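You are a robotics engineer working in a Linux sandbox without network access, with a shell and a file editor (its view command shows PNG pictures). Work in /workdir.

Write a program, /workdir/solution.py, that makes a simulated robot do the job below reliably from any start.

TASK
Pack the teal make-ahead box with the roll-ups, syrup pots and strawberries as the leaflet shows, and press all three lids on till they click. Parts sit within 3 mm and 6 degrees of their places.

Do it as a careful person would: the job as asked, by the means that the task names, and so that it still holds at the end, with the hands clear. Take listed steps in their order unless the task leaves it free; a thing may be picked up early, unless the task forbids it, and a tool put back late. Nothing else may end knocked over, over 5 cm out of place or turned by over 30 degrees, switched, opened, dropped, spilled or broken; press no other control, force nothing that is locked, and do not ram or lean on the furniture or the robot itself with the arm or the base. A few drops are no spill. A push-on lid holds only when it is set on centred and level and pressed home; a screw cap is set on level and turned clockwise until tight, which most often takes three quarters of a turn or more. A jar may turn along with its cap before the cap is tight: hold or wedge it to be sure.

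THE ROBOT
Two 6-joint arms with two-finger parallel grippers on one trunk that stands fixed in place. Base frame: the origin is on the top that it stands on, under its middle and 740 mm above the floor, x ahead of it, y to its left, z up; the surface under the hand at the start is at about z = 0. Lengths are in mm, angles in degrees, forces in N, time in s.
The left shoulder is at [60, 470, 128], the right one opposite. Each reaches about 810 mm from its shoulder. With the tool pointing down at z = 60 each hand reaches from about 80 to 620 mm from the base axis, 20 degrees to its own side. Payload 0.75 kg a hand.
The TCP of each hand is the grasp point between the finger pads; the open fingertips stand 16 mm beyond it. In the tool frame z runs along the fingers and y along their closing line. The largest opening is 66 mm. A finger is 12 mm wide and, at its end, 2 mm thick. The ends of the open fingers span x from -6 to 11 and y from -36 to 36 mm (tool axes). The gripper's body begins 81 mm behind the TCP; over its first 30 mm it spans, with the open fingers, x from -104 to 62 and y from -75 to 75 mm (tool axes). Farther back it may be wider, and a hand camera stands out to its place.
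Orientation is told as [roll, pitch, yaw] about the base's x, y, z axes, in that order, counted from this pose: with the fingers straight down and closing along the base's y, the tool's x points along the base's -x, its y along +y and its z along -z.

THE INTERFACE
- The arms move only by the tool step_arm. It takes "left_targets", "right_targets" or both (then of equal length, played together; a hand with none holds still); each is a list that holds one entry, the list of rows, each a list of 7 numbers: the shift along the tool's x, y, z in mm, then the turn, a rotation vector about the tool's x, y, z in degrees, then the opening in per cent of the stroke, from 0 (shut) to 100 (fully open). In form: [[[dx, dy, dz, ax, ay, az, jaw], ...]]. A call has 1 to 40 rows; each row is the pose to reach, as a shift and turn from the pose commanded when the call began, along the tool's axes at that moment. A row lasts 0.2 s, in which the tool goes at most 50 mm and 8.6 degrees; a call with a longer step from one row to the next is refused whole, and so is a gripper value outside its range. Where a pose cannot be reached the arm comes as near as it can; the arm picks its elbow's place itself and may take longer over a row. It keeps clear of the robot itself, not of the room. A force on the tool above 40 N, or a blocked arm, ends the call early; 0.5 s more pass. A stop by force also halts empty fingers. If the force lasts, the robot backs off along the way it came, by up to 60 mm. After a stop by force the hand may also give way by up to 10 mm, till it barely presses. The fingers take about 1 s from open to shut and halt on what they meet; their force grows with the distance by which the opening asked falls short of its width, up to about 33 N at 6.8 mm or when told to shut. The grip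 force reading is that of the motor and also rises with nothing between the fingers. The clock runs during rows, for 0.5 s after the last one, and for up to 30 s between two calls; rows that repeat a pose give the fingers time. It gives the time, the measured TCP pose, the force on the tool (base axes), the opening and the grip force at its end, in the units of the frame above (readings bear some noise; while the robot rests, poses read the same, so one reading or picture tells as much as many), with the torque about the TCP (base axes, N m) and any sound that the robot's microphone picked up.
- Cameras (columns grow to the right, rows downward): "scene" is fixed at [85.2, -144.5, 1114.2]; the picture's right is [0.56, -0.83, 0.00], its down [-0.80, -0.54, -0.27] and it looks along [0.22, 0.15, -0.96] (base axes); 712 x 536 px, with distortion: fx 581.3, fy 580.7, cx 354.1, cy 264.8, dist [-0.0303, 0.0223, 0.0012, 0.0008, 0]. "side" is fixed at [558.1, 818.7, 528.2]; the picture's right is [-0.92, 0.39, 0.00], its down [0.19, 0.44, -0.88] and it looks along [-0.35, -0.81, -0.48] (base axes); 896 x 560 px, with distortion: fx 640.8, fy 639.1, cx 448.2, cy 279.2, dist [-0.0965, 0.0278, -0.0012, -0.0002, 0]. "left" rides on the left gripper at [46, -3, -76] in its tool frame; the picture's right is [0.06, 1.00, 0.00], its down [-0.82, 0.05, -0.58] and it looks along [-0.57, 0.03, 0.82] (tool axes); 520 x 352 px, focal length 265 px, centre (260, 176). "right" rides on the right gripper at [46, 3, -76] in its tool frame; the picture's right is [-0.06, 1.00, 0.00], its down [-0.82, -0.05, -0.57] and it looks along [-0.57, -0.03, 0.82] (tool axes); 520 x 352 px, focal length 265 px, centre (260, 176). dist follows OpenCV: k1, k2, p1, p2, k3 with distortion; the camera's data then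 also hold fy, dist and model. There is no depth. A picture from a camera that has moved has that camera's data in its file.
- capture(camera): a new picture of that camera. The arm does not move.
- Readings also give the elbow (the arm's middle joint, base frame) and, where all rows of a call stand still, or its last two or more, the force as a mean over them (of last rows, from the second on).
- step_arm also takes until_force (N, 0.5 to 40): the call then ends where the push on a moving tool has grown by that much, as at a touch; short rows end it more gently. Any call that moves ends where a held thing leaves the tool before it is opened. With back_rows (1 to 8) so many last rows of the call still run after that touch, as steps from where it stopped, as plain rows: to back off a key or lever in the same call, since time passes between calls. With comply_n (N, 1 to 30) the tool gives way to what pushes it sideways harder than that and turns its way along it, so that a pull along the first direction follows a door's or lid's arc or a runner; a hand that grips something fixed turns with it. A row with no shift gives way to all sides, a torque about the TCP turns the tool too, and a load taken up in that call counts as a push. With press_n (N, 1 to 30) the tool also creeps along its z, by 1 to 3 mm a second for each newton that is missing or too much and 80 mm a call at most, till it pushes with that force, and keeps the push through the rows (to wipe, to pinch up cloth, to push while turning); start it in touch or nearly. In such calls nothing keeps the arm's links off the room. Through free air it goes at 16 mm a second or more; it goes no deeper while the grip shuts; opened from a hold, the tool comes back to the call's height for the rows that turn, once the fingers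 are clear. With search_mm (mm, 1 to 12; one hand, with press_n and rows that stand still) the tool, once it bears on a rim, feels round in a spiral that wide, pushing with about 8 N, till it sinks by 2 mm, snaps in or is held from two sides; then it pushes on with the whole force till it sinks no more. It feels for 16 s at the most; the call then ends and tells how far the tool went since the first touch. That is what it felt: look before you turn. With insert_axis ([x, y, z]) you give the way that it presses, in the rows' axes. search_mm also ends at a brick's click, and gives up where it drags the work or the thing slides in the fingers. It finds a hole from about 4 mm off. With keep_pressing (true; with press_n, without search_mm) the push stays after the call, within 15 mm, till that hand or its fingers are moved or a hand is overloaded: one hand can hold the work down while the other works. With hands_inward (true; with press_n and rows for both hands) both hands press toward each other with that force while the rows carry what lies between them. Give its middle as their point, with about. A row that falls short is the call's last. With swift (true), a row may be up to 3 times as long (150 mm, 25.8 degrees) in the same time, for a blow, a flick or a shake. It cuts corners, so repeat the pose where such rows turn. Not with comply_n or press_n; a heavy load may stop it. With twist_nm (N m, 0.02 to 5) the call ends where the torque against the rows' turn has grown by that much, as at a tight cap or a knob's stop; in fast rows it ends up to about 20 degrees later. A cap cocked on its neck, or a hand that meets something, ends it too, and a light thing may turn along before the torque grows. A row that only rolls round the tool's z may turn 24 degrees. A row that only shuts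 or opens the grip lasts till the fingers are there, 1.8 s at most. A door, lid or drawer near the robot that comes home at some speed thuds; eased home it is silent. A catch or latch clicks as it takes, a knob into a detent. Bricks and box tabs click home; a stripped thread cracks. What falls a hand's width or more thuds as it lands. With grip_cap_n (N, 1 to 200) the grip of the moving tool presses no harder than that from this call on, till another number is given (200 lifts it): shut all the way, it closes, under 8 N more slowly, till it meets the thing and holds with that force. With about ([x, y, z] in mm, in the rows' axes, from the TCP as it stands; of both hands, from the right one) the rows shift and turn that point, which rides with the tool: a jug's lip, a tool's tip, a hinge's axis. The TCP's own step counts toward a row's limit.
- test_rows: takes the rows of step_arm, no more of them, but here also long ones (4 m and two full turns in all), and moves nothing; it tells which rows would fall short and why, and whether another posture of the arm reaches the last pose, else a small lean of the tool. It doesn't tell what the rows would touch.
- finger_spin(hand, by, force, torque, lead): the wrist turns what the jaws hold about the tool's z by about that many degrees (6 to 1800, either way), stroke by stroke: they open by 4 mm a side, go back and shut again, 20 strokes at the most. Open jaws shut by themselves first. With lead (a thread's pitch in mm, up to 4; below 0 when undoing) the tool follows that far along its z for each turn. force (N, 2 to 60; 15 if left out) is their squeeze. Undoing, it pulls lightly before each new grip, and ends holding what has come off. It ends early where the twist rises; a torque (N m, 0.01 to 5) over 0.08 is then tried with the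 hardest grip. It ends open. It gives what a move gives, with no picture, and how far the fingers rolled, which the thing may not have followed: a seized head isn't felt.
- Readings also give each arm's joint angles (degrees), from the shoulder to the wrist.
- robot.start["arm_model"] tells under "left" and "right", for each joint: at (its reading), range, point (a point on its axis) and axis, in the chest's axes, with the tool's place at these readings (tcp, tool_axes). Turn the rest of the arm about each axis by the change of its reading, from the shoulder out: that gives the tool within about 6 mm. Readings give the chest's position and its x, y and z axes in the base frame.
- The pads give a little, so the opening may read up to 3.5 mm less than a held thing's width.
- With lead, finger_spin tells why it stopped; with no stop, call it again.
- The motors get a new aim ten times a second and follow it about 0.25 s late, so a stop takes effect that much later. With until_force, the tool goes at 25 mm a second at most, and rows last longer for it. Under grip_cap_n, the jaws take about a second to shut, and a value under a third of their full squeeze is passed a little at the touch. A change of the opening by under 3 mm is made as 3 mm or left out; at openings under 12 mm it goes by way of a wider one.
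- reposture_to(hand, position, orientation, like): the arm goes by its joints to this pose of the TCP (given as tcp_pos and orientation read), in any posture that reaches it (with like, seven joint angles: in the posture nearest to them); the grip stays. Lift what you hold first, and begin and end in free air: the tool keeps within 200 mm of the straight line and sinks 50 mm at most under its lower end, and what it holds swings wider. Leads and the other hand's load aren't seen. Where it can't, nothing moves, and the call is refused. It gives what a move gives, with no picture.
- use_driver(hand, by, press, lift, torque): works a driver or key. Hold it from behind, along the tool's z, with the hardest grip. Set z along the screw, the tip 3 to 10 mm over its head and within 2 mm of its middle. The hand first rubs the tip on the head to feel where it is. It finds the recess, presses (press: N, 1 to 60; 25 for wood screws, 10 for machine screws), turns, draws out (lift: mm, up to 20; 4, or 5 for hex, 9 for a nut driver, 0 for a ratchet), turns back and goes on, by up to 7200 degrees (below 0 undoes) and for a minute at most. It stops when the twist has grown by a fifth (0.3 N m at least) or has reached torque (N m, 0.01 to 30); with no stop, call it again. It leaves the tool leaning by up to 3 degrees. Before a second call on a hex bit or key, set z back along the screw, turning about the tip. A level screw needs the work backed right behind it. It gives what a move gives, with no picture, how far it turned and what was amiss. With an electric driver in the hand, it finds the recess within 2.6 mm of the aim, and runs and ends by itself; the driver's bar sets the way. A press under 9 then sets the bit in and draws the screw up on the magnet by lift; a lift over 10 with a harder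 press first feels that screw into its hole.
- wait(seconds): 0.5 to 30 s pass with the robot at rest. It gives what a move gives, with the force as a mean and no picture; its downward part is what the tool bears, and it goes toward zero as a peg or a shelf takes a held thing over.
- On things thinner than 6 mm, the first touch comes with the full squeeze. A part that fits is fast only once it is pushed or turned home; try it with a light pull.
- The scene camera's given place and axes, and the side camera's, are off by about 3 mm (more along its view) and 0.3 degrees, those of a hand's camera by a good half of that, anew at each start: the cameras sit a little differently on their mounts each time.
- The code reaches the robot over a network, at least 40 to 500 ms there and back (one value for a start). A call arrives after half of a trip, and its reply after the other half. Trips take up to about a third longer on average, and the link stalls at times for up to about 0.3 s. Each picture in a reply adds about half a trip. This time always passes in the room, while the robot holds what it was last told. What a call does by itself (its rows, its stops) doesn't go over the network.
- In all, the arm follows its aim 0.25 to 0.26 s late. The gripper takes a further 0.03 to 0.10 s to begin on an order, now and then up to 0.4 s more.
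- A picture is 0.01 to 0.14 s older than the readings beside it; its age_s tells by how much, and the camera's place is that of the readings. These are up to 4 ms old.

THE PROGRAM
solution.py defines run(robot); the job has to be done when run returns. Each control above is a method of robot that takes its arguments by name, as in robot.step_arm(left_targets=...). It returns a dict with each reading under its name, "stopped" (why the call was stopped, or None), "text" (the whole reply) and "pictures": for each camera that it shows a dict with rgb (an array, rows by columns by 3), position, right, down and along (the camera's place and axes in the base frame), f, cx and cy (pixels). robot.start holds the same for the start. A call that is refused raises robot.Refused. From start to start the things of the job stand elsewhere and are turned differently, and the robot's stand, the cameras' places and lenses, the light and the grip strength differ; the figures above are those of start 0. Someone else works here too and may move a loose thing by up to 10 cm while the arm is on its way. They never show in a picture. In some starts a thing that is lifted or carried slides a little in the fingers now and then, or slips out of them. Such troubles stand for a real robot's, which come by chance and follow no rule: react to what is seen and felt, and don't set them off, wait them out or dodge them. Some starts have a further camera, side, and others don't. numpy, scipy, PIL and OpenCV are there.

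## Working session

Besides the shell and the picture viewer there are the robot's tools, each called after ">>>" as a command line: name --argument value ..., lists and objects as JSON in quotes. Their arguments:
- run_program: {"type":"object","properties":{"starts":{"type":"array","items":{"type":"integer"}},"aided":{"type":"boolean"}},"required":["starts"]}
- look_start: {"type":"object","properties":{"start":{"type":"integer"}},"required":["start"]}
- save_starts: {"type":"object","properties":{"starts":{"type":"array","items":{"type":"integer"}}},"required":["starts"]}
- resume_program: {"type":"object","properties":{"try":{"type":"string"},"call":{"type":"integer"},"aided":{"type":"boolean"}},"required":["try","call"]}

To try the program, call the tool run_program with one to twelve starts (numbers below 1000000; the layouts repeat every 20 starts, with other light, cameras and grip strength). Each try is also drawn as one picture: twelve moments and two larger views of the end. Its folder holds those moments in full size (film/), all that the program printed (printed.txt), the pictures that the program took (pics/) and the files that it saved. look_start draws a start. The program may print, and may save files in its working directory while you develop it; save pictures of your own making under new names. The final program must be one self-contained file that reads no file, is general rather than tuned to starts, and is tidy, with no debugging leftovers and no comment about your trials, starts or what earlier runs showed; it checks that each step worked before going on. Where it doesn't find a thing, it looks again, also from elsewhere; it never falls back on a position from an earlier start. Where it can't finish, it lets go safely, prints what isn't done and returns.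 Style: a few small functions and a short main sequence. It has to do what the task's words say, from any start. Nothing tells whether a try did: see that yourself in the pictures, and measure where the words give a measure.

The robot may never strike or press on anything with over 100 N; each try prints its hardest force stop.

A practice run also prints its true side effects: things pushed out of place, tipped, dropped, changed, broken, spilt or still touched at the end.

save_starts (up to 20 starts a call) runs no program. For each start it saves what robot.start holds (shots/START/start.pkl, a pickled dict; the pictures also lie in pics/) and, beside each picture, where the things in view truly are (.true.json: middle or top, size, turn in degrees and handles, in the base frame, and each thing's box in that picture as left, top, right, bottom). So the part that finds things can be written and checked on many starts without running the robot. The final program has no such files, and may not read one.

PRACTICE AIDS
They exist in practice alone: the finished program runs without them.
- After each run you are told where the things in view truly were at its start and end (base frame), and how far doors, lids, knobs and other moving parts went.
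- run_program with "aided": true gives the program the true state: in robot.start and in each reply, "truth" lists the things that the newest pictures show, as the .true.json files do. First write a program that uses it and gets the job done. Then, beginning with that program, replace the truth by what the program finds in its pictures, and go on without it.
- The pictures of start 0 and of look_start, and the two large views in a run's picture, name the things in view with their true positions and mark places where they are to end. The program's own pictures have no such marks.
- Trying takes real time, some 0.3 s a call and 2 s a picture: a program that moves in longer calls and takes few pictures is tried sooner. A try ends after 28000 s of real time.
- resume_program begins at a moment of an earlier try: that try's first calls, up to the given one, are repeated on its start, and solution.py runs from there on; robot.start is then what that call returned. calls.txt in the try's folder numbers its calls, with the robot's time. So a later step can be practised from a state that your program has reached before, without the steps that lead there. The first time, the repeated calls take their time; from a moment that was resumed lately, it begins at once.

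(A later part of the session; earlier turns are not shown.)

```bash
cd /workdir && cat dev/src/e_arm.py dev/src/f_room.py
```

```text
# ---------------------------------------------------------------- the arms

SHOULDERS = {"left": (60, 470, 128), "right": (60, -470, 128)}
JOINTS = [((0, 0, 0), 2), ((0, 0, 0), 1), ((59.55, 0, 300), 1),
          ((0, 0, 200), 2), ((0, 0, 100), 1), ((0, 0, 104.8), 2)]
MASSES = [(0.8, (0, 0, 0)), (0.8, (20, 0, 210)), (0.32, (0, 0, 105)),
          (0.41, (0, 0, 50)), (0.12, (0, 0, 45)), (0.8, (10, 0, 0))]
SAG = np.array([0, 0.14, 0.13, 0.4, 0.4, 0])    # degrees for each N m
WRIST = 199.8             # from the wrist's middle to the TCP
REACH = 604               # from the shoulder to the wrist's middle
STROKE = 66
ARM_DOUBT = variances(1.5, 1.5, 1.5, 3, 2, 2.5, 0.05, 0.08, 0.2, 2, 1.5, 1.8)


class Setback(Exception):
    """A step went wrong and may be tried again."""


class Stuck(Exception):
    """The job cannot go on."""


def joint_frames(side, angles):
    """The frames of the six joints, and last that of the tool."""
    frames = [pose(SHOULDERS[side])]
    for angle, (offset, axis) in zip(angles, JOINTS):
        frames.append(frames[-1] @ pose(offset, np.eye(3)[axis] * angle))
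    return frames[1:] + [frames[-1] @ pose((0, 0, 95))]


def wrist_of(side, tool):
    return tool[:3, 3] - WRIST * tool[:3, 2] - SHOULDERS[side]


def joint_angles(side, tool):
    wrist = wrist_of(side, tool)
    upper, fore, crank = np.hypot(59.55, 300), 300, np.arctan2(59.55, 300)
    bend = np.arccos(np.clip((wrist @ wrist - upper ** 2 - fore ** 2) / (2 * upper * fore), -1, 1))
    waist = np.arctan2(wrist[1], wrist[0])
    shoulder = (np.arctan2(norm(wrist[:2]), wrist[2]) - crank
                - np.arctan2(fore * np.sin(bend), upper + fore * np.cos(bend)))
    forearm = Rotation.from_euler("ZY", [waist, shoulder + bend + crank]).as_matrix()
    hand = Rotation.from_matrix(forearm.T @ tool[:3, :3]).as_euler("ZYZ")
    return np.degrees([waist, shoulder, bend + crank, *hand])


def gravity_torques(frames):
    centres = np.array([carried(frame, centre) for frame, (_, centre) in zip(frames, MASSES)])
    weights = np.outer([mass for mass, _ in MASSES], (0, 0, -9.81e-3))
    return np.array([frames[j][:3, axis] @ np.cross(centres[j:] - frames[j][:3, 3], weights[j:]).sum(0)
                     for j, (_, axis) in enumerate(JOINTS)])


class Arm(Link):
    """An arm whose link is its tool's true pose.

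    Its errors are six joint offsets, three joints' sag under gravity and its base's shift.
    It commands each joint ahead of its goal by what friction will hold back.
    """

    def __init__(self, robot, side, belief):
        self.robot, self.side = robot, side
        self.errors = np.r_[np.zeros(6), -0.06, -0.08, -0.2, np.zeros(3)]
        super().__init__(belief, None, ARM_DOUBT)
        self.read(robot.start)
        self.mount = inv(self.read_pose) @ View(robot.start["pictures"][side]).told_pose
        self.aim, self.jaw, self.clicked = self.read_pose, STROKE, False
        self.way = np.zeros(6)                      # how each joint turned last, from -1 to 1
        self.friction = np.array([0.1, 0.25, 0.42, 0.16, 0.22, 0.18])
        self.lag_doubt = np.array([variances(1, s) for s in (0.04, 0.25, 0.15, 0.05, 0.06, 0.05)])

    def read(self, reply):
        turn = Rotation.from_euler("xyz", reply[self.side + "_orientation"], degrees=True)
        self.opening = reply[self.side + "_opening"]
        self.take_reading(pose(reply[self.side + "_tcp_pos"], turn.as_rotvec(degrees=True)) @ DOWN)

    def take_reading(self, tool):
        self.read_pose, self.angles = tool, joint_angles(self.side, tool)
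        self.torques = gravity_torques(joint_frames(self.side, self.angles))
        self.correct(0)

    def bias(self, torques):
        return self.errors[:6] + np.r_[0, self.errors[6:9], 0, 0] * torques

    def correct(self, step):
        self.errors = self.errors + step
        self.frames = joint_frames(self.side, self.angles + self.bias(self.torques))
        self.pose = pose(self.errors[9:]) @ self.frames[-1]

    def own_slopes(self):
        back = inv(self.frames[-1])
        turns = np.array([adjoint(back @ frame)[:, 3 + axis]
                          for frame, (_, axis) in zip(self.frames, JOINTS)]).T
        return np.c_[turns, (turns * self.torques)[:, 1:4], adjoint(back)[:, :3]]

    def readings_for(self, tool):
        """The joint readings at which the tool truly has this pose, and the torques there."""
        angles = joint_angles(self.side, pose(-self.errors[9:]) @ tool)
        torques = gravity_torques(joint_frames(self.side, angles))
        return angles - self.bias(torques), torques

    def strain(self, tool):
        """Grows as a pose comes nearer to the arm's limits, the trunk or a side wall; 1 is too near."""
        angles = self.readings_for(tool)[0]
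        frames, shoulder = joint_frames(self.side, angles), SHOULDERS[self.side]
        knuckles = carried(frames[-1], block((-28, 28), (-58, 58), [-50]))
        limits = [(norm(wrist_of(self.side, tool)) - 400) / 200,
                  (170 - norm((knuckles - shoulder)[:, :2], axis=1).min()) / 66,
                  (105 - norm(carried(tool, HAND_SKIN)[:, :2], axis=1).min()) / 50,
                  (abs(carried(frames[1], (0, 0, 300))[1]) - abs(shoulder[1])) / 110,
                  (abs(angles[0]) - 60) / 60, (angles[4] - 60) / 62, abs(angles[3]) / 150, abs(angles[5]) / 168]
        return norm(np.maximum(limits, 0), 12)

    def within_reach(self, tool):
        wrist = wrist_of(self.side, tool)
        return pose(wrist * min(0, REACH / norm(wrist) - 1)) @ tool

    def lead(self, torques):
        return self.way * (self.friction + [0, 0.07 * abs(torques[1]), 0, 0, 0, 0]) - SAG * torques

    def learn_lag(self, travel):
        """After a free move: corrects the friction and what the robot is taken to aim at."""
        aimed = joint_angles(self.side, self.aim)
        for j, miss in enumerate(aimed - self.angles - self.lead(self.torques)):
            doubt, slopes = self.lag_doubt[j], np.array([1, self.way[j]])
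            doubt[0, 0] += 0.12 ** 2 + (0.12 * min(travel / 200, 1)) ** 2 + 25 * (abs(miss) > 1.2)
            gain = doubt @ slopes / (slopes @ doubt @ slopes + 0.2 ** 2)
            doubt -= np.outer(gain, slopes @ doubt)
            aimed[j] -= gain[0] * miss
            self.friction[j] += gain[1] * miss
        self.aim = joint_frames(self.side, aimed)[-1]

    def route(self, goals, pace):
        """Tool poses through the goals, with the wrist swinging round the shoulder and rolling the way it can."""
        here, poses = self.pose, []
        for goal in goals:
            spin = wrap(heading(goal) - heading(here))
            a, b = joint_angles(self.side, here), joint_angles(self.side, goal)
            spin += 360 * np.round(((b[0] - b[5]) - (a[0] - a[5]) - spin) / 360)
            lean = twist(inv(level(yaw=spin) @ here) @ goal)[3:]
            shift = goal[:3, 3] - here[:3, 3]
            first, last = (complex(*wrist_of(self.side, T)[:2]) for T in (here, goal))
            n = int(max(norm(shift) / pace, (abs(spin) + norm(lean)) / 6)) + 1
            for part in np.arange(1, n + 1) / n:
                between = level(yaw=spin * part) @ here @ pose(turn=lean * part)
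                between[2, 3] = here[2, 3] + shift[2] * part
                wrist = first ** (1 - part) * last ** part
                between[:2, 3] += (wrist.real, wrist.imag) - wrist_of(self.side, between)[:2]
                poses.append(between)
            here = goal
        return poses

    def send(self, aims, **options):
        """Commands these poses one after the other, in as many calls as it takes."""
        steps, aims = [], [self.within_reach(aim) for aim in aims]
        for last, aim in zip([self.aim] + aims, aims):
            step = twist(inv(last) @ aim)
            n = int(max(norm(step[:3]) / 48, norm(step[3:]) / 8.3)) + 1
            steps += [nudged(last, step * k / n) for k in range(1, n + 1)]
        for k in range(0, len(steps), 40):
            rows = [[*twist(inv(self.aim) @ aim).tolist(), 100 * self.jaw / STROKE] for aim in steps[k:k + 40]]
            try:
                reply = self.robot.step_arm(**{self.side + "_targets": [rows]}, **options)
            except self.robot.Refused as reason:
                raise Setback(reason) from reason
            self.read(reply)
            self.clicked |= any(word in str(reply.get("heard")) for word in ("snap", "click"))
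            self.aim = self.read_pose if reply["stopped"] else steps[k:k + 40][-1]
            if reply["stopped"]:
                self.lag_doubt[:, 0, 0] += 1
                raise Setback(reply["stopped"])

    def move(self, *goals, pace=30, touch=False, **options):
        """Takes the tool through these true poses; with touch, it may be held up on the way."""
        start, last, aims = self.pose, self.angles, []
        for tool in self.route(goals, pace):
            angles, torques = self.readings_for(tool)
            self.way, last = np.clip(self.way + (angles - last) / 0.1, -1, 1), angles
            aims.append(joint_frames(self.side, angles + self.lead(torques))[-1])
        self.send(aims + aims[-1:], **options)
        travel = norm(twist(inv(start) @ self.pose) * (1, 1, 1, 2, 2, 2))
        self.loosen(variances(*[0.02] * 6, 0, 0, 0, 0.1, 0.1, 0.1) * travel / 100)
        if not touch:
            self.learn_lag(travel)

    def miss(self, goal):
        return self.pose[:3, 3] - goal[:3, 3]

    def steer(self, goal):
        """After a move in touch: makes up for a sideways miss in the moves to come."""
        self.aim = pose(0.7 * np.clip(self.miss(goal), -4, 4) * (1, 1, 0)) @ self.aim

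    def settle(self, goal):
        """Creeps through free air to within a millimetre of a pose."""
        for _ in range(3):
            if norm(self.miss(goal) * (1, 1, 0.5)) > 1:
                self.move(goal, pace=3)

    def travel(self, goal, height=100, **options):
        """Goes to a pose, crossing the table no lower than this height."""
        z = max(height, min(self.pose[2, 3], goal[2, 3]))
        self.move(*[raised(T, z - T[2, 3]) for T in (self.pose, goal) if T[2, 3] < z - 3], goal, **options)
        if norm(self.miss(goal)) > 6:
            self.move(goal, **options)
        if norm(self.miss(goal)) > 10:
            raise Setback(f"the {self.side} hand falls short")

    def draw_back(self, distance):
        """Backs out of a contact along the tool's axis, and finds out what the robot then aims at."""
        self.send([self.aim @ pose((0, 0, -distance * part / 6)) for part in (1, 2, 3, 4, 5, 6, 6)])
        self.way[1:3] = -1
        self.learn_lag(300)

    def set_jaw(self, jaw, **options):
        self.jaw = float(np.clip(jaw, 0, STROKE))
        self.send([self.aim] * 2, **options)

    def viewpoint(self, target, yaw, slant, distance):
        """The tool pose whose camera looks at a point along the heading yaw, slant off the plumb line."""
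        camera = level(*target, yaw) @ pose(turn=(0, -slant, 0)) @ pose((0, 0, distance))
        return camera @ pose(turn=(0, 23, 0)) @ DOWN @ pose(-self.mount[:3, 3])

    def overview(self, target, swerve=0, slant=30, distance=320):
        """An easy viewpoint on a point, about this far round from the line from the shoulder, and off side walls."""
        x, y, _ = np.subtract(target, SHOULDERS[self.side])
        yaws = np.degrees(np.arctan2(y, x)) + swerve + np.array([0, -30, 30, -70, 70, -110, 110])
        return min((self.viewpoint(target, yaw, slant, distance) for yaw in yaws),
                   key=lambda tool: (abs(carried(tool, HAND_SKIN)[:, 1]).max() > 575, max(self.strain(tool), 0.8)))

    def park(self):
        out = np.sign(SHOULDERS[self.side][1])
        self.travel(level(250, 490 * out, 250, -50 * out) @ DOWN)


# ---------------------------------------------------------------- looking

Shot = namedtuple("Shot", "camera view hands")
Sighting = namedtuple("Sighting", "score sure place doubt")


class Thing(Link):
    def __init__(self, belief, kind):
        super().__init__(belief, level(300, 0, -100), np.zeros((6, 6)), vague=kind.vague)
        self.kind, self.known = kind, False
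        self.slacks = []          # covariances of what may befall it unseen, the likeliest first
        self.rough = False        # only the scene camera has told its place
        self.origin = None        # where it was taken from
        self.hunches = []         # poses at which to try it when it is lost
        self.tried = []           # the tool poses in which a hand has come for it in vain

    def rest(self, place, doubt, parent=None):
        """Takes it to stand free at about this place in the room."""
        self.restart(inv(parent.place()) @ place if parent else place, doubt, parent)
        self.slacks = [self.kind.doubt(5, 0, 0)]
        if self.kind is not BOX and not parent:
            self.slacks.append(self.kind.doubt(5, 4, 5))

    def lose(self):
        self.rest(self.place(), np.zeros((6, 6)))
        self.known = False

    def span_z(self):
        """The heights of its lowest and its highest point."""
        heights = carried(self.place(), np.vstack(self.kind.body.corners))[:, 2]
        return heights.min(), heights.max()

    def covers(self, place):
        """Whether a place lies within its bounds, seen from above."""
        return (abs((inv(self.place()) @ place)[:2, 3]) < self.kind.body.bounds[-1, :2]).all()

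    def overlaps(self, place, other):
        """Whether at this place it would take up the same room as a thing that cannot bear it."""
        bearers = [TRAY] + [BOX, RACK] * (self.origin is not None) + [POT] * (self.kind is CAP)
        if self in other.ancestors() or other.kind in bearers and other.kind is not self.kind:
            return False
        T = inv(other.place()) @ place
        return other.kind.encloses(self.kind, T) or self.kind.encloses(other.kind, inv(T))

    def hold(self, arm, grip):
        """Takes it to be centred between the fingers, which have closed at about this grip."""
        kind, pinch = self.kind, adjoint(grip @ pose(PAD) @ level(z=-self.kind.past))
        off = twist(inv(arm.place()) @ self.place() @ grip) * (1, 0, 1, 0, 1, 0)
        doubt = variances(0.7, 0.2, 0.7, 0.4, 1, 0.3 if kind.squeeze > 10 else 1)
        self.restart(nudged(np.eye(4), off) @ inv(grip), pinch @ doubt @ pinch.T, arm)
        self.tried = []
        self.slacks = [pinch @ variances(4.5, 0.3, 5.5, *np.multiply(kind.swing, k)) @ pinch.T for k in (1, 3)]

    def held(self):
        return isinstance(self.parent, Arm)

    def bears(self):
        return any(link.parent is self for link in self.belief.links)

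    def shape(self):
        """Its shape, flattened if it is soft and between the fingers."""
        if not (self.kind.soft and self.held()):
            return self.kind.shape
        flat, turn = np.clip(self.parent.opening / self.kind.width, 0.7, 1), self.pose[:3, :3]
        return Shape([solid @ turn.T * (1, flat, flat ** -0.5) @ turn for solid in self.kind.solids])


class Room:
    """The robot, its cameras and the things round it."""

    def __init__(self, robot):
        self.robot, self.belief = robot, Belief()
        self.arms = {side: Arm(robot, side, self.belief) for side in SHOULDERS}
        self.cameras = {side: Link(self.belief, arm.mount, variances(2, 2, 2.5, 0.25, 0.25, 0.25), arm)
                        for side, arm in self.arms.items()}
        self.cameras["scene"] = Link(self.belief, View(robot.start["pictures"]["scene"]).told_pose,
                                     variances(0, 0, 10, 0, 0, 0))
        self.things = [Thing(self.belief, kind) for kind in KINDS for _ in range(kind.count)]
        self.box = next(thing for thing in self.things if thing.kind is BOX)
        self.shots = {}           # the newest of each camera

    def other(self, arm):
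        return next(other for other in self.arms.values() if other is not arm)

    def load(self, arm):
        return next((thing for thing in self.things if thing.parent is arm), None)

    def free_arms(self):
        return [arm for arm in self.arms.values() if not self.load(arm)]

    def clicked(self):
        return any(arm.clicked for arm in self.arms.values())

    def known(self, but=None):
        return [thing for thing in self.things if thing.known and thing is not but]

    def capture(self, name):
        view = View(self.robot.capture(camera=name)["pictures"][name])
        if name in self.arms:
            self.arms[name].take_reading(view.told_pose @ inv(self.arms[name].mount))
        hands = [(arm, Shape(both_fingers(FINGER, arm.opening) + HAND, 100)) for arm in self.arms.values()]
        self.shots[name] = Shot(self.cameras[name], view, hands)
        return self.shots[name]

    def calibrate_mount(self, side):
        """The open fingers show how a hand's camera sits on its mount."""
        arm, shot = self.arms[side], self.capture(side)
        fingers = Link(self.belief, np.eye(4), np.zeros((6, 6)), arm)
        T, _, doubt = self.belief.between(shot.camera, fingers)
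        fit = match(shot.view, Shape(both_fingers(FINGER_OUTLINE, arm.opening)), [black], T, doubt)
        if fit and fit.share > 0.6:
            self.belief.update(shot.camera, fingers, fit)

    def calibrate_arm(self, arm):
        """Measures the box with a hand's camera; tells whether that agrees with what was believed of the arm."""
        shot, doubt = self.capture(arm.side), self.belief.doubt.copy()
        narrow = self.fit(shot, self.box)
        arm.loosen(ARM_DOUBT)
        self.box.loosen(BOX.doubt(4, 0, 0))
        wide = self.fit(shot, self.box)
        agrees = not (narrow and wide) or wide.score < narrow.score + 0.13 and narrow.surprise < 20
        if agrees:
            self.belief.doubt = doubt
        seen = self.measure(shot, self.box)
        if seen is False:
            self.box.lose()
        return agrees and seen

    def fit(self, shot, thing, slack=0):
        back = inv(shot.camera.place())
        covers = [(other.kind.body, back @ other.place(), 0.7) for other in self.known(but=thing)]
        covers += [(shape, back @ arm.place(), 1.0) for arm, shape in shot.hands]
        T, _, doubt = self.belief.between(shot.camera, thing)
        return match(shot.view, thing.shape(), thing.kind.tints, T, doubt + slack, covers)

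    def measure(self, shot, thing, slacks=()):
        """True if a thing is seen, False if it is plainly missing, else None.

        It is taken to have moved within the first slack if that fits clearly better,
        and within a later one only if nothing else fits.
        """
        best, taken = self.fit(shot, thing), 0
        if best is None:
            return None
        seen = max(best.share, best.score) > 0.5 and best.surprise < 20
        for slack in slacks:
            fit = self.fit(shot, thing, slack)
            gain = fit and min(50, best.length / 3.3) * (fit.score - best.score) - (fit.surprise - best.surprise) / 2
            if fit and fit.share > 0.62 and fit.score > 0.5 and gain > 6:
                best, taken, seen = fit, slack, True
            if seen:
                break
        if not seen:
            return False if best.share < 0.35 and best.score < 0.5 else None
        thing.loosen(taken + thing.rough * thing.kind.doubt(30, 0, 0))
        thing.rough = False
        self.belief.update(shot.camera, thing, best)
        return True

    def align(self, shot, tray):
        """Corrects the place of a tray, whose rim is too unclear to correct the camera by."""
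        fit = self.fit(shot, tray)
        if fit and fit.share > 0.8 and fit.length > 300 and fit.surprise < 7:
            tray.rest(upright(shot.camera.place() @ fit.pose, 0), TRAY.doubt(5, 0.4, 0.2))

    def look(self, name, *focus):
        """Measures what a camera sees and seeks the lost things in focus; tells what was seen."""
        shot, seen = self.capture(name), {}
        in_turn = sorted(self.known(), key=lambda t: (t is not self.box, t in focus[-1:], t not in focus))
        for thing in in_turn if name in self.arms else ():
            if thing.kind is TRAY:
                self.align(shot, thing)
            else:
                seen[thing] = self.measure(shot, thing, thing.slacks if thing in focus else ())
        for thing in focus:
            if not thing.known:
                seen[thing] = self.seek(shot, thing)
        return seen

    def clearance(self, shape, T, but):
        """How near a shape at T comes to the things in the room."""
        gaps = [15]
        for thing in self.known(but):
            body, there = thing.kind.body, inv(thing.place()) @ T
            if but not in thing.ancestors():
                gaps += [body.gap(carried(there, shape.points)), shape.gap(carried(inv(there), body.points))]
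        return min(gaps)

    def standing(self, kind, x, y, yaw):
        """The pose of a thing that stands here on the table, a tray or the box."""
        floor = TRAY_FLOOR * any(other.kind is TRAY and other.covers(level(x, y)) for other in self.known())
        if self.box.known and self.box.covers(level(x, y)):
            floor = 49 if kind is LID else 4
        return level(x, y, floor * (1.7 if kind is ROLL else 1) - kind.bottom, yaw)

    def vacant(self, thing, place):
        return not any(thing.overlaps(place, other) for other in self.known())

    def guesses(self, thing, eye, place):
        """The poses, with their covariances, in which a thing would look from the point eye as it does at this place.

        What has been carried may have fallen on top of what the box holds.
        """
        kind = thing.kind
        options = [(place, kind.doubt(5, 2.5 if kind is ROLL else 0.4, 0.2))]
        taken = any(other.kind is kind and other.covers(place) for other in self.known())
        if thing.origin is not None and self.box.known and self.box.bears() and not taken:
            ray = eye - carried(place, kind.shape.bounds.mean(0))
            heaps = [pose(ray * height / ray[2]) @ place for height in (16, 32, 48)]
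            options += [(heap, kind.doubt(5, 5, 8)) for heap in heaps if self.box.covers(heap)]
        return [(guess @ level(yaw=twin), doubt) for (guess, doubt), twin in product(options, kind.twins)
                if self.vacant(thing, guess @ level(yaw=twin))]

    def sight(self, shot, thing, guess, doubt):
        """How well a lost thing fits near a guess."""
        thing.rest(guess, doubt)
        fit = self.fit(shot, thing)
        if fit is None:
            return Sighting(0, False, guess, doubt)
        place = shot.camera.place() @ fit.pose
        place = place if doubt[3, 3] > 1 else upright(place, guess[2, 3])
        vacant = self.vacant(thing, place)
        return Sighting(fit.score * vacant, vacant and max(fit.share, fit.score) > 0.55, place, doubt)

    def sightings(self, shot, thing):
        """The best fit of a lost thing at each hunch and at each likely place, the best of them first."""
        kind, camera, last = thing.kind, shot.camera.place(), thing.place()
        places = thing.hunches + [self.standing(kind, *place) for place in likely_places(shot.view, camera, kind)]
        groups = filter(None, (self.guesses(thing, camera[:3, 3], place) for place in places))
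        found = []
        for rank, group in enumerate(islice(groups, len(thing.hunches) + max(5, 18 // len(kind.twins)))):
            if thing is self.box and thing.origin is not None:
                group = [guess for guess in group if abs(wrap(heading(guess[0]) - heading(last))) <= 90]
            best = max((self.sight(shot, thing, *guess) for guess in group), key=lambda sighting: sighting.score)
            found.append(best._replace(score=best.score - 0.05 * min(rank, 3)))
        thing.rest(last, np.zeros((6, 6)))
        return sorted(found, key=lambda sighting: -sighting.score)

    def seek(self, shot, thing):
        """Takes a lost thing to be where it fits best, if it fits well enough."""
        best = next((sighting for sighting in self.sightings(shot, thing) if sighting.sure), None)
        if best is None:
            return False
        thing.rest(best.place, best.doubt, self.box if self.box.known and self.box.covers(best.place) else None)
        thing.known, thing.rough, thing.hunches = True, thing is not self.box, []
        if shot.camera.parent:
            self.measure(shot, thing)
        return True
```

```bash
cd /workdir && cat dev/src/g_job.py
```

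```text
# ---------------------------------------------------------------- finding

STATIONS = [(x, y, 10) for x, n in ((120, 2), (260, 3), (400, 3)) for y in 150 * np.arange(-n, n + 1)]
VIEWS = [(40, 42, 290), (0, 55, 350), (-36, 55, 350), (-40, 42, 290)]     # swerve, slant and distance


def visit(room, arm, target, *view):
    """Points a hand's camera at a target as well as it can, the other hand being out of the way."""
    other, tool = room.other(arm), arm.overview(target, *view)
    if apart(other.pose, tool) < 280:
        other.park()
    arm.jaw = STROKE
    if arm.strain(tool) < 1.3:
        with suppress(Setback):
            arm.travel(tool)


def spot(room, thing, target, swerve=0):
    """Looks for a thing round a point, with the free hand that gets there best."""
    arm = min(room.free_arms(), key=lambda arm: arm.strain(arm.overview(target)))
    visit(room, arm, target, swerve)
    return room.look(arm.side, thing)[thing]


def whereabouts(room, thing):
    """Points at which to seek a lost thing: its last place, those that the scene camera hints at, the whole table."""
    last = (*thing.place()[:2, 3], 10)
    if thing.place()[2, 3] > -50:
        yield last
    for arm in room.arms.values():
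        arm.park()
    hints = [sighting.place for sighting in room.sightings(room.capture("scene"), thing)[:3]]
    thing.hunches = thing.hunches[:1] + hints
    yield from (hint[:3, 3] for hint in hints)
    yield from sorted(STATIONS, key=lambda station: norm(np.subtract(station, last)))


def find(room, thing):
    """Seeks a thing if it is lost; a find counts once a second look, centred on it, bears it out."""
    for arm in room.arms.values():
        load = room.load(arm)
        if load and not thing.known and not room.look(room.other(arm).side, thing)[thing] and load.kind is LID:
            put_back(room, arm)
    targets = whereabouts(room, thing)
    while not thing.known:
        target = next(targets, None)
        if target is None:
            raise Stuck(f"the {thing.kind.name} is nowhere to be seen")
        if spot(room, thing, target):
            thing.hunches = [thing.place()]
            thing.lose()
            spot(room, thing, thing.place()[:3, 3], 40)


def calibrate(room, arm):
    """Looks at the box from several sides, till each of them agrees with the others."""
    agreed = 0
    for view in VIEWS * 3:
        find(room, room.box)
        visit(room, arm, carried(room.box.place(), (0, 0, 30)), *view)
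        agreed = agreed + 1 if room.calibrate_arm(arm) else 1
        if agreed == len(VIEWS):
            return


def survey(room):
    """Finds the things from above, calibrates the arms, and has each find borne out from near by."""
    for arm in room.arms.values():
        arm.park()
        room.calibrate_mount(arm.side)
    room.look("scene", *room.things)
    for arm in room.arms.values():
        calibrate(room, arm)
        visit(room, arm, room.box.place()[:3, 3] + np.multiply(SHOULDERS[arm.side], (0, 0.65, 0)))
        room.look(arm.side)
        arm.park()
    for thing in room.things:
        if thing.kind is not TRAY:
            if thing.rough and not spot(room, thing, thing.place()[:3, 3]):
                thing.lose()
            find(room, thing)


# ---------------------------------------------------------------- planning

CLEAR = 80                # at this height the fingertips pass over everything
CARRY = 100               # how high the underside of a carried thing is


@dataclass(eq=False)
class Seat:
    """Where a part belongs, on the part in the seat base or else on the table."""

    kind: Kind
    base: object
    pose: np.ndarray
    meet: float           # from this far above it, the part may touch something
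    drop: float = -1      # this far above it, the part is let go
    play: float = 3       # how far it may lie off sideways
    stress: tuple = (1, 1)  # how much a miss along x and along y counts
    snaps: bool = False
    thing: Thing = None
    lead: tuple = (0, 0)  # how far it is aimed off, against the misses so far
    tries: int = 0
    done: bool = False

    def place(self):
        """Its pose in the room; where a loose base lies off its own place, it meets that halfway."""
        if not self.base:
            return self.pose
        base = upright(self.base.thing.place(), 0)
        off = (self.base.place() - base)[:2, 3] if self.base.drop > 0 else np.zeros(2)
        return level(*off / 2) @ base @ self.pose

    def bases(self):
        return [*self.base.bases(), self.base.thing] if self.base else []

    def jostle(self):
        """Allows for what it stands on having been nudged."""
        for base in self.bases():
            base.loosen(base.kind.doubt(0.8, 0, 0))

    def tool(self, turn, height=0):
        """The pose of the tool that holds the part here."""
        return self.place() @ level(*self.lead, height, turn) @ inv(self.thing.pose)

    def offset(self):
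        """How far the part is off: sideways, upward at its highest end, and in angle."""
        kind, T = self.kind, inv(self.place()) @ self.thing.place()
        cosine = max(min(level(yaw=turn)[:3, k] @ T[:3, k] for k in kind.axes) for turn in kind.turns)
        ends = kind.shape.bounds[-1, :2] * (1, 2 in kind.axes)
        angle = np.degrees(np.arccos(min(cosine, 1)))
        return np.array([norm(T[:2, 3] * self.stress), T[2, 3] + abs(T[2, :2]) @ ends, angle])

    def aim_off(self):
        """Makes up for a small miss the next time."""
        miss = (inv(self.place()) @ self.thing.place())[:2, 3] * np.minimum(self.stress, 1) ** 2
        if norm(miss) < 4:
            self.lead = np.clip(self.lead - 0.6 * miss, -2, 2)

    def filled(self, margin=0):
        return (self.offset() < np.add((self.play, 3.5, 4.5), np.multiply((0.2, 0, 0.3), self.tries)) + margin).all()

    def nearly_filled(self):
        return self.drop > 0 and (self.offset() < (15, 4, 35)).all()

    def upset(self):
        """Whether the empty box has been moved well away, or a part that lies loose in its seat has been nudged."""
        if not self.base:
            return self.done and not self.thing.bears() and not self.filled(15)
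        return self.done and self.drop > 0 and not (self.thing.known and self.filled(0.5))


def free_spot(room):
    """The place for the box, clear of other things, where both hands reach it best."""
    slab = Shape([BOX.shape.bounds], 8)
    spots = [level(x, y, 0, -90) for x, y in product(range(175, 330, 5), range(-65, 130, 5))]
    spots.sort(key=lambda spot: apart(spot, level(195, 5)))
    return next((spot for spot in spots if room.clearance(slab, spot, room.box) > 12), upright(room.box.place(), 0))


def elbow_room(room, thing, tool, jaw):
    """How near the hand comes to the neighbours of a thing."""
    return room.clearance(hand_shape(round(jaw)), tool, thing)


def jaw_for(room, thing, tool):
    """The widest opening round a thing that its neighbours allow."""
    jaws = np.minimum(thing.kind.width + np.array([16, 12, 9, 6, 4]), STROKE)
    gaps = np.array([elbow_room(room, thing, tool, jaw) for jaw in jaws])
    return jaws[np.argmax(gaps >= min(2, gaps.max() - 0.3))]


def awkwardness(room, arm, thing, tool):
    strain = max(arm.strain(tool), arm.strain(raised(tool, CARRY)))
    if strain > 1.3:
        return 10 * strain
    gaps = np.array([elbow_room(room, thing, tool, thing.kind.width + more) for more in (-2, 7)])
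    return strain ** 4 + (np.maximum(5 - gaps, 0) ** 2).sum() / 60


def swerve_cost(arm, A, B):
    """A small cost for how far the wrist rolls between two tool poses."""
    return abs(joint_angles(arm.side, A)[5] - joint_angles(arm.side, B)[5]) / 1500


def options(room, thing, goal, leans):
    """The cost of each arm and grip for taking a part from where it is to a goal."""
    for arm, grip in product(room.free_arms(), thing.kind.grips(leans)):
        grips = [level(yaw=turn) @ grip for turn in thing.kind.turns]
        ends = [(awkwardness(room, arm, thing, goal @ grip), goal @ grip) for grip in grips]
        ends = sorted(ends, key=lambda end: end[0])[:4]
        for grip in grips:
            tool = upright(thing.place()) @ grip
            cost = awkwardness(room, arm, thing, tool) + min(c + swerve_cost(arm, tool, end) for c, end in ends)
            cost += apart(tool, arm.pose) / 2000 + swerve_cost(arm, arm.pose, tool) / 2
            cost += 0.3 * sum(norm(twist(inv(tool) @ failed)) < 20 for failed in thing.tried)
            yield cost + 0.2 * norm(grip[:2, 2]), arm, grip


def plan(room, seat):
    """The best arm and grip, and whether they take the part to its seat or only out of a corner of the box."""
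    thing = seat.thing
    plans = [(*option, True) for option in options(room, thing, seat.place(), seat.kind.leans)]
    if thing.parent and thing.origin is not None and seat.offset()[0] > 4:
        plans += [(cost + 2, *way, False) for cost, *way in options(room, thing, thing.origin, seat.kind.slants)]
    return min(plans, key=lambda option: option[0])[1:]


# ---------------------------------------------------------------- handling

def backed(tool, height):
    """The tool drawn back along its axis till its tips are at least this high."""
    return tool @ pose((0, 0, max(0, height - carried(tool, PAD)[2]) / tool[2, 2]))


def watch(room, arm, seat, busy=None):
    """Posts a hand where it sees a seat from the side; parks it if it holds something or would be in the way."""
    post = arm.viewpoint((*seat.place()[:2, 3], 50), -110 * np.sign(SHOULDERS[arm.side][1]), 55, 350)
    if room.load(arm) or busy is not None and apart(post, busy) < 150:
        arm.park()
    elif norm(arm.miss(post)) > 25:
        arm.jaw = STROKE
        arm.travel(post)


def inspect(room, arm, seat, verdict=None):
    """Measures a part at its seat with the hand over it and with the other one.

    Tells whether the part is seen, plainly missing (False) or neither, counting in an earlier verdict.
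    """
    part, bases = seat.thing, seat.bases()
    near = room.look(arm.side, *bases, part)
    far = room.look(room.other(arm).side, *bases, *[part] * (part.held() or not near.get(part)))
    verdict = either(verdict, near.get(part), far.get(part))
    if part.held():
        verdict = either(verdict, room.measure(room.shots[arm.side], part))
        if verdict is False or part.pose[2, 2] > -0.82:
            give_up_hold(room, arm)
    hidden = part.kind is LID and room.box.covers(part.place())
    insist(room.box, hidden or either(near.get(room.box), far.get(room.box)) is not False)
    return verdict


def either(*verdicts):
    return max((verdict for verdict in verdicts if verdict is not None), default=None)


def insist(thing, there):
    if not there:
        thing.lose()
        raise Setback(f"the {thing.kind.name} is not where it was")


def approach(room, arm, seat, grip):
    """Brings the open hand over a part and measures it, from high and from low."""
    thing = seat.thing
    thing.tried.append(upright(thing.place()) @ grip)
    hover = backed(thing.tried[-1], thing.span_z()[1] + 85)
    watch(room, room.other(arm), seat, hover)
    arm.jaw = STROKE
    arm.travel(min(hover @ pose((35, 0, 0)), hover, key=lambda tool: max(arm.strain(tool), 0.9)))
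    verdict = room.look(arm.side, *thing.ancestors(), thing)[thing]
    insist(thing, verdict or thing.parent)
    arm.move(backed(upright(thing.place()) @ grip, max(CLEAR, thing.span_z()[1] + 18)))
    if thing.parent:
        insist(thing, inspect(room, arm, seat, verdict) is not False)
    else:
        insist(thing, room.look(arm.side, thing)[thing])


def grasp(room, arm, thing, grip):
    """Closes the hand on the thing below it."""
    kind, tool = thing.kind, upright(thing.place()) @ grip
    arm.set_jaw(jaw_for(room, thing, tool))
    arm.move(backed(tool, thing.span_z()[1] + 5), pace=8, until_force=15)
    insist(thing, room.look(arm.side, thing)[thing] is not False)
    tool = upright(thing.place()) @ grip
    arm.move(tool, pace=5, touch=True, until_force=15)
    if norm(arm.miss(tool)) > 4.5:
        raise Setback(f"the fingers do not get round the {kind.name}")
    arm.set_jaw(0, grip_cap_n=kind.squeeze)
    if not kind.fills(arm.opening):
        raise Setback(f"the fingers have missed the {kind.name}")
    if thing.origin is None or not thing.parent:
        thing.origin = upright(thing.place())
    thing.hold(arm, grip)


def pick_up(room, arm, thing, grip):
    grasp(room, arm, thing, grip)
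    arm.move(raised(arm.pose, 25), pace=6, touch=True)
    room.look(arm.side, thing)


def wiggle(arm, goal, radius):
    """Circles the tips round a goal, by the wrist alone."""
    angles = np.arange(1, 13) * np.pi / 5
    sizes = np.degrees(radius / 240) * np.r_[0.5, np.ones(9), 0.5, 0]
    turns = sizes[:, None] * np.c_[np.sin(angles), np.cos(angles), 2 * np.sin(1.5 * angles)]
    arm.move(*[goal @ pose((0, 0, -WRIST)) @ pose(turn=turn) @ pose((0, 0, WRIST)) for turn in turns], touch=True)


def carry(room, arm, seat):
    """Brings the part in a hand just over its seat; gives the turn in which it will go in."""
    thing = seat.thing
    turn = min(seat.kind.turns, key=lambda turn: awkwardness(room, arm, thing, seat.tool(turn))
               + swerve_cost(arm, arm.pose, seat.tool(turn)))
    top = CARRY - seat.pose[2, 3] - seat.kind.bottom
    arm.move(raised(arm.pose, max(0, CARRY - thing.span_z()[0])), pace=10, touch=True)
    aside = [220 * np.sign(SHOULDERS[arm.side][1])] * (seat.kind is LID)    # the lid will hide the box
    for y in [*aside, 0]:
        arm.move(level(y=y) @ seat.tool(turn, top), pace=15)
        watch(room, room.other(arm), seat)
        inspect(room, arm, seat)
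    thing.hunches = [seat.place() @ level(yaw=turn)]
    for height in (seat.meet + 14, seat.meet + 4):
        arm.move(seat.tool(turn, min(height, top)), pace=6)
    inspect(room, arm, seat)
    if not thing.kind.fills(arm.opening):
        raise Setback(f"the {thing.kind.name} has left the fingers")
    return turn


def lower(room, arm, seat, turn, height):
    """Takes the part in a hand down to a height over its seat, wiggling it if it catches."""
    for radius in (0, 1, 1.8, 2.6, 3.4):
        goal = seat.tool(turn, height)
        if apart(goal, arm.within_reach(goal)) > 5:
            give_up_hold(room, arm)
        if radius:
            wiggle(arm, goal, radius)
        else:
            arm.move(goal, pace=3, touch=True)
        arm.steer(goal)
        if height > seat.meet:
            return
        if radius or height > seat.meet - 6.5 or height == seat.drop > 0:
            seat.jostle()
            inspect(room, arm, seat)
        if not seat.base or seat.offset()[1] < max(height, 1.5) + 1.5 + 1.5 * seat.tries:
            return
    raise Setback(f"the {seat.kind.name} does not go in")


def insert(room, arm, seat):
    """Takes the part in a hand to its seat and lowers it in, in steps too short to push hard."""
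    seat.tries = min(seat.tries + 1, 4)
    turn = carry(room, arm, seat)
    for height in [seat.meet + 2, *np.arange(seat.meet - 5.5, seat.drop + 1, -7), seat.drop]:
        lower(room, arm, seat, turn, height)
        if seat.drop < 0 and height < seat.meet and seat.offset()[0] > seat.play + 0.5 + 0.5 * seat.tries:
            raise Setback(f"the {seat.kind.name} goes in beside its slot")
    if seat.drop > 0:
        arm.settle(seat.tool(turn, seat.drop))
    leave(room, arm, seat)


def let_go(room, arm, thing, z, base=None):
    """Opens the fingers round a thing, which settles at about the height z, and draws them back."""
    arm.set_jaw(jaw_for(room, thing, arm.pose))
    doubt = BOX.doubt(3, 0.3, 0.15) if thing is room.box else thing.kind.doubt(1.2, 0.8, 0.8)
    thing.rest(upright(thing.place(), z), doubt, base)
    arm.move(backed(arm.pose, max(CLEAR, thing.span_z()[1] + 18)), pace=8, touch=True)


def leave(room, arm, seat):
    let_go(room, arm, seat.thing, seat.pose[2, 3], seat.base and seat.base.thing)
    seat.jostle()


def shift(room, arm, seat, grip):
    """Moves a part that lies loose in its seat to its place, the fingers no deeper than when they let it go."""
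    if seat.tries > 1:
        seat.aim_off()
    seat.tries = min(seat.tries + 1, 4)
    grasp(room, arm, seat.thing, raised(grip, seat.drop))
    turn = min(seat.kind.turns, key=lambda turn: abs(wrap(heading(seat.tool(turn)) - heading(arm.pose))))
    arm.move(raised(arm.pose, 3.5), seat.tool(turn, 3.5), pace=2, touch=True)
    seat.jostle()
    inspect(room, arm, seat)
    arm.settle(seat.tool(turn, 2.5))
    leave(room, arm, seat)


def put_back(room, arm):
    """Sets what a hand holds down where it lay outside the box."""
    thing = room.load(arm)
    height = arm.pose[2, 3] + CARRY - thing.span_z()[0]
    arm.travel(thing.origin @ inv(thing.pose), height, pace=10, touch=True)
    let_go(room, arm, thing, thing.origin[2, 3])


def give_up_hold(room, arm):
    """Puts back a part that has tipped in the fingers, so that it can be taken afresh."""
    name = room.load(arm).kind.name
    put_back(room, arm)
    raise Setback(f"the {name} has tipped in the fingers")


def press(room, arm, seat):
    """Presses on the middle of a lid with the shut fingers, harder and harder till it clicks."""
    lid = seat.thing
    tools = [level(*carried(lid.place(), (0, 0, lid.kind.top)), yaw) @ DOWN @ pose(-np.array(PAD)) for yaw in ROUND]
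    tool = min(tools, key=lambda tool: max(arm.strain(tool), 0.7) + swerve_cost(arm, arm.pose, tool)
               - elbow_room(room, lid, tool, 8) / 50)
    arm.jaw = 8
    arm.move(backed(tool, lid.span_z()[1] + 40))
    arm.move(raised(tool, 4), pace=6)
    arm.move(raised(tool, -3), pace=3, touch=True)
    for force in (20, 26, 30):
        if not arm.clicked:
            arm.send([arm.aim] * 25, press_n=force)
    arm.draw_back(80)
    seat.jostle()
    return arm.clicked


def recover(room):
    """After a setback: notes what has left the fingers, and draws low hands back."""
    for arm in [*room.arms.values()] * 2:
        thing = room.load(arm)
        with suppress(Setback):
            if thing:
                arm.set_jaw(0)
                if not thing.kind.fills(arm.opening):
                    thing.lose()
            if carried(arm.pose, PAD)[2] < CLEAR + 15:
                if arm.jaw == 0 and not room.load(arm):
                    arm.set_jaw(arm.opening + 9)
                arm.draw_back(70)


def attempt(room, seat):
    """Takes the next step toward filling a seat."""
    thing = seat.thing
    find(room, thing)
    if thing.held():
        return insert(room, thing.parent, seat)
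    arm, grip, direct = plan(room, seat)
    approach(room, arm, seat, grip)
    if seat.filled():
        seat.done = not seat.snaps or room.clicked() or press(room, arm, seat)
        if seat.done:
            return
        arm, grip, direct = plan(room, seat)
        approach(room, arm, seat, grip)
    if direct and seat.nearly_filled():
        return shift(room, arm, seat, grip)
    pick_up(room, arm, thing, grip)
    return insert(room, arm, seat) if direct else put_back(room, arm)


def fill(room, seat, taken):
    """Gets a part that isn't taken into a seat, trying again after setbacks."""
    spare = [thing for thing in room.things if thing.kind is seat.kind and thing not in taken]
    seat.thing = seat.thing or min(spare, key=lambda thing: (not thing.known, apart(thing.place(), seat.place())))
    seat.done = False
    for arm in room.arms.values():
        arm.clicked = False
    for _ in range(10):
        try:
            find(room, room.box)
            if seat.base and seat.base.upset():
                fill(room, seat.base, taken)
            attempt(room, seat)
        except Setback as trouble:
            print("Setback:", trouble)
            recover(room)
        if seat.done:
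            seat.thing.tried, seat.lead = [], (0, 0)
            return
    raise Stuck(f"the {seat.kind.name} could not be put in place")


# ---------------------------------------------------------------- the job

def leaflet():
    """The seats in the leaflet's order."""
    box = Seat(BOX, None, level(), 10, play=15)
    rack = Seat(RACK, box, level(-54, 0.5, 4.3), 51.7, drop=2.5, play=1, stress=(0.7, 1.1))
    pots = [Seat(POT, box, level(83.2, y, 4.4), 6.6) for y in (47, -47)]
    return [box, Seat(LONG, box, level(8.7, 0, 4, 90), 38.5, play=2),
            Seat(SHORT, box, level(61.1, 0, 4), 38.5, play=2), rack,
            *[Seat(ROLL, rack, level(0, y, 20.5), 9, drop=3, play=1.4, stress=(1, 0.3))
              for y in (64.15, -64.15, 26.1, -26.1)],
            *pots, *[Seat(CAP, pot, level(z=30.8), 6.2, snaps=True) for pot in pots],
            *[Seat(BERRY, box, level(36.6, y, 4, 90), 9, drop=3.2, play=1.6) for y in (47, -47)],
            Seat(LID, box, level(z=49), 7, play=6, snaps=True)]


def review(room, seats):
    """Measures the parts that lie loose in the box once more, with each hand from above."""
    loose, verdicts = [seat.thing for seat in seats if seat.drop > 0], []
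    for arm in room.arms.values():
        visit(room, arm, carried(room.box.place(), (0, 0, 30)), 0, 20, 240)
        verdicts.append(room.look(arm.side, room.box, *loose))
    for thing in loose:
        if either(*[seen[thing] for seen in verdicts]) is False:
            thing.lose()


def finish(room):
    """Sets down whatever is still held, and parks the hands."""
    for arm in room.arms.values():
        try:
            if room.load(arm):
                put_back(room, arm)
            arm.park()
        except Setback as trouble:
            print("Setback:", trouble)


def run(robot):
    room, seats = Room(robot), leaflet()
    try:
        survey(room)
        seats[0].pose = free_spot(room)
        for seat in seats:
            if seat.kind is LID:
                review(room, seats)
            for due in [*filter(Seat.upset, seats), seat]:
                fill(room, due, [other.thing for other in seats])
    except (Setback, Stuck) as trouble:
        print("Stopped:", trouble)
    finish(room)
    undone = [seat.kind.name for seat in seats if not seat.done]
    print("Not done: " + ", ".join(undone) if undone else "The box is packed and its three lids have clicked.")
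```

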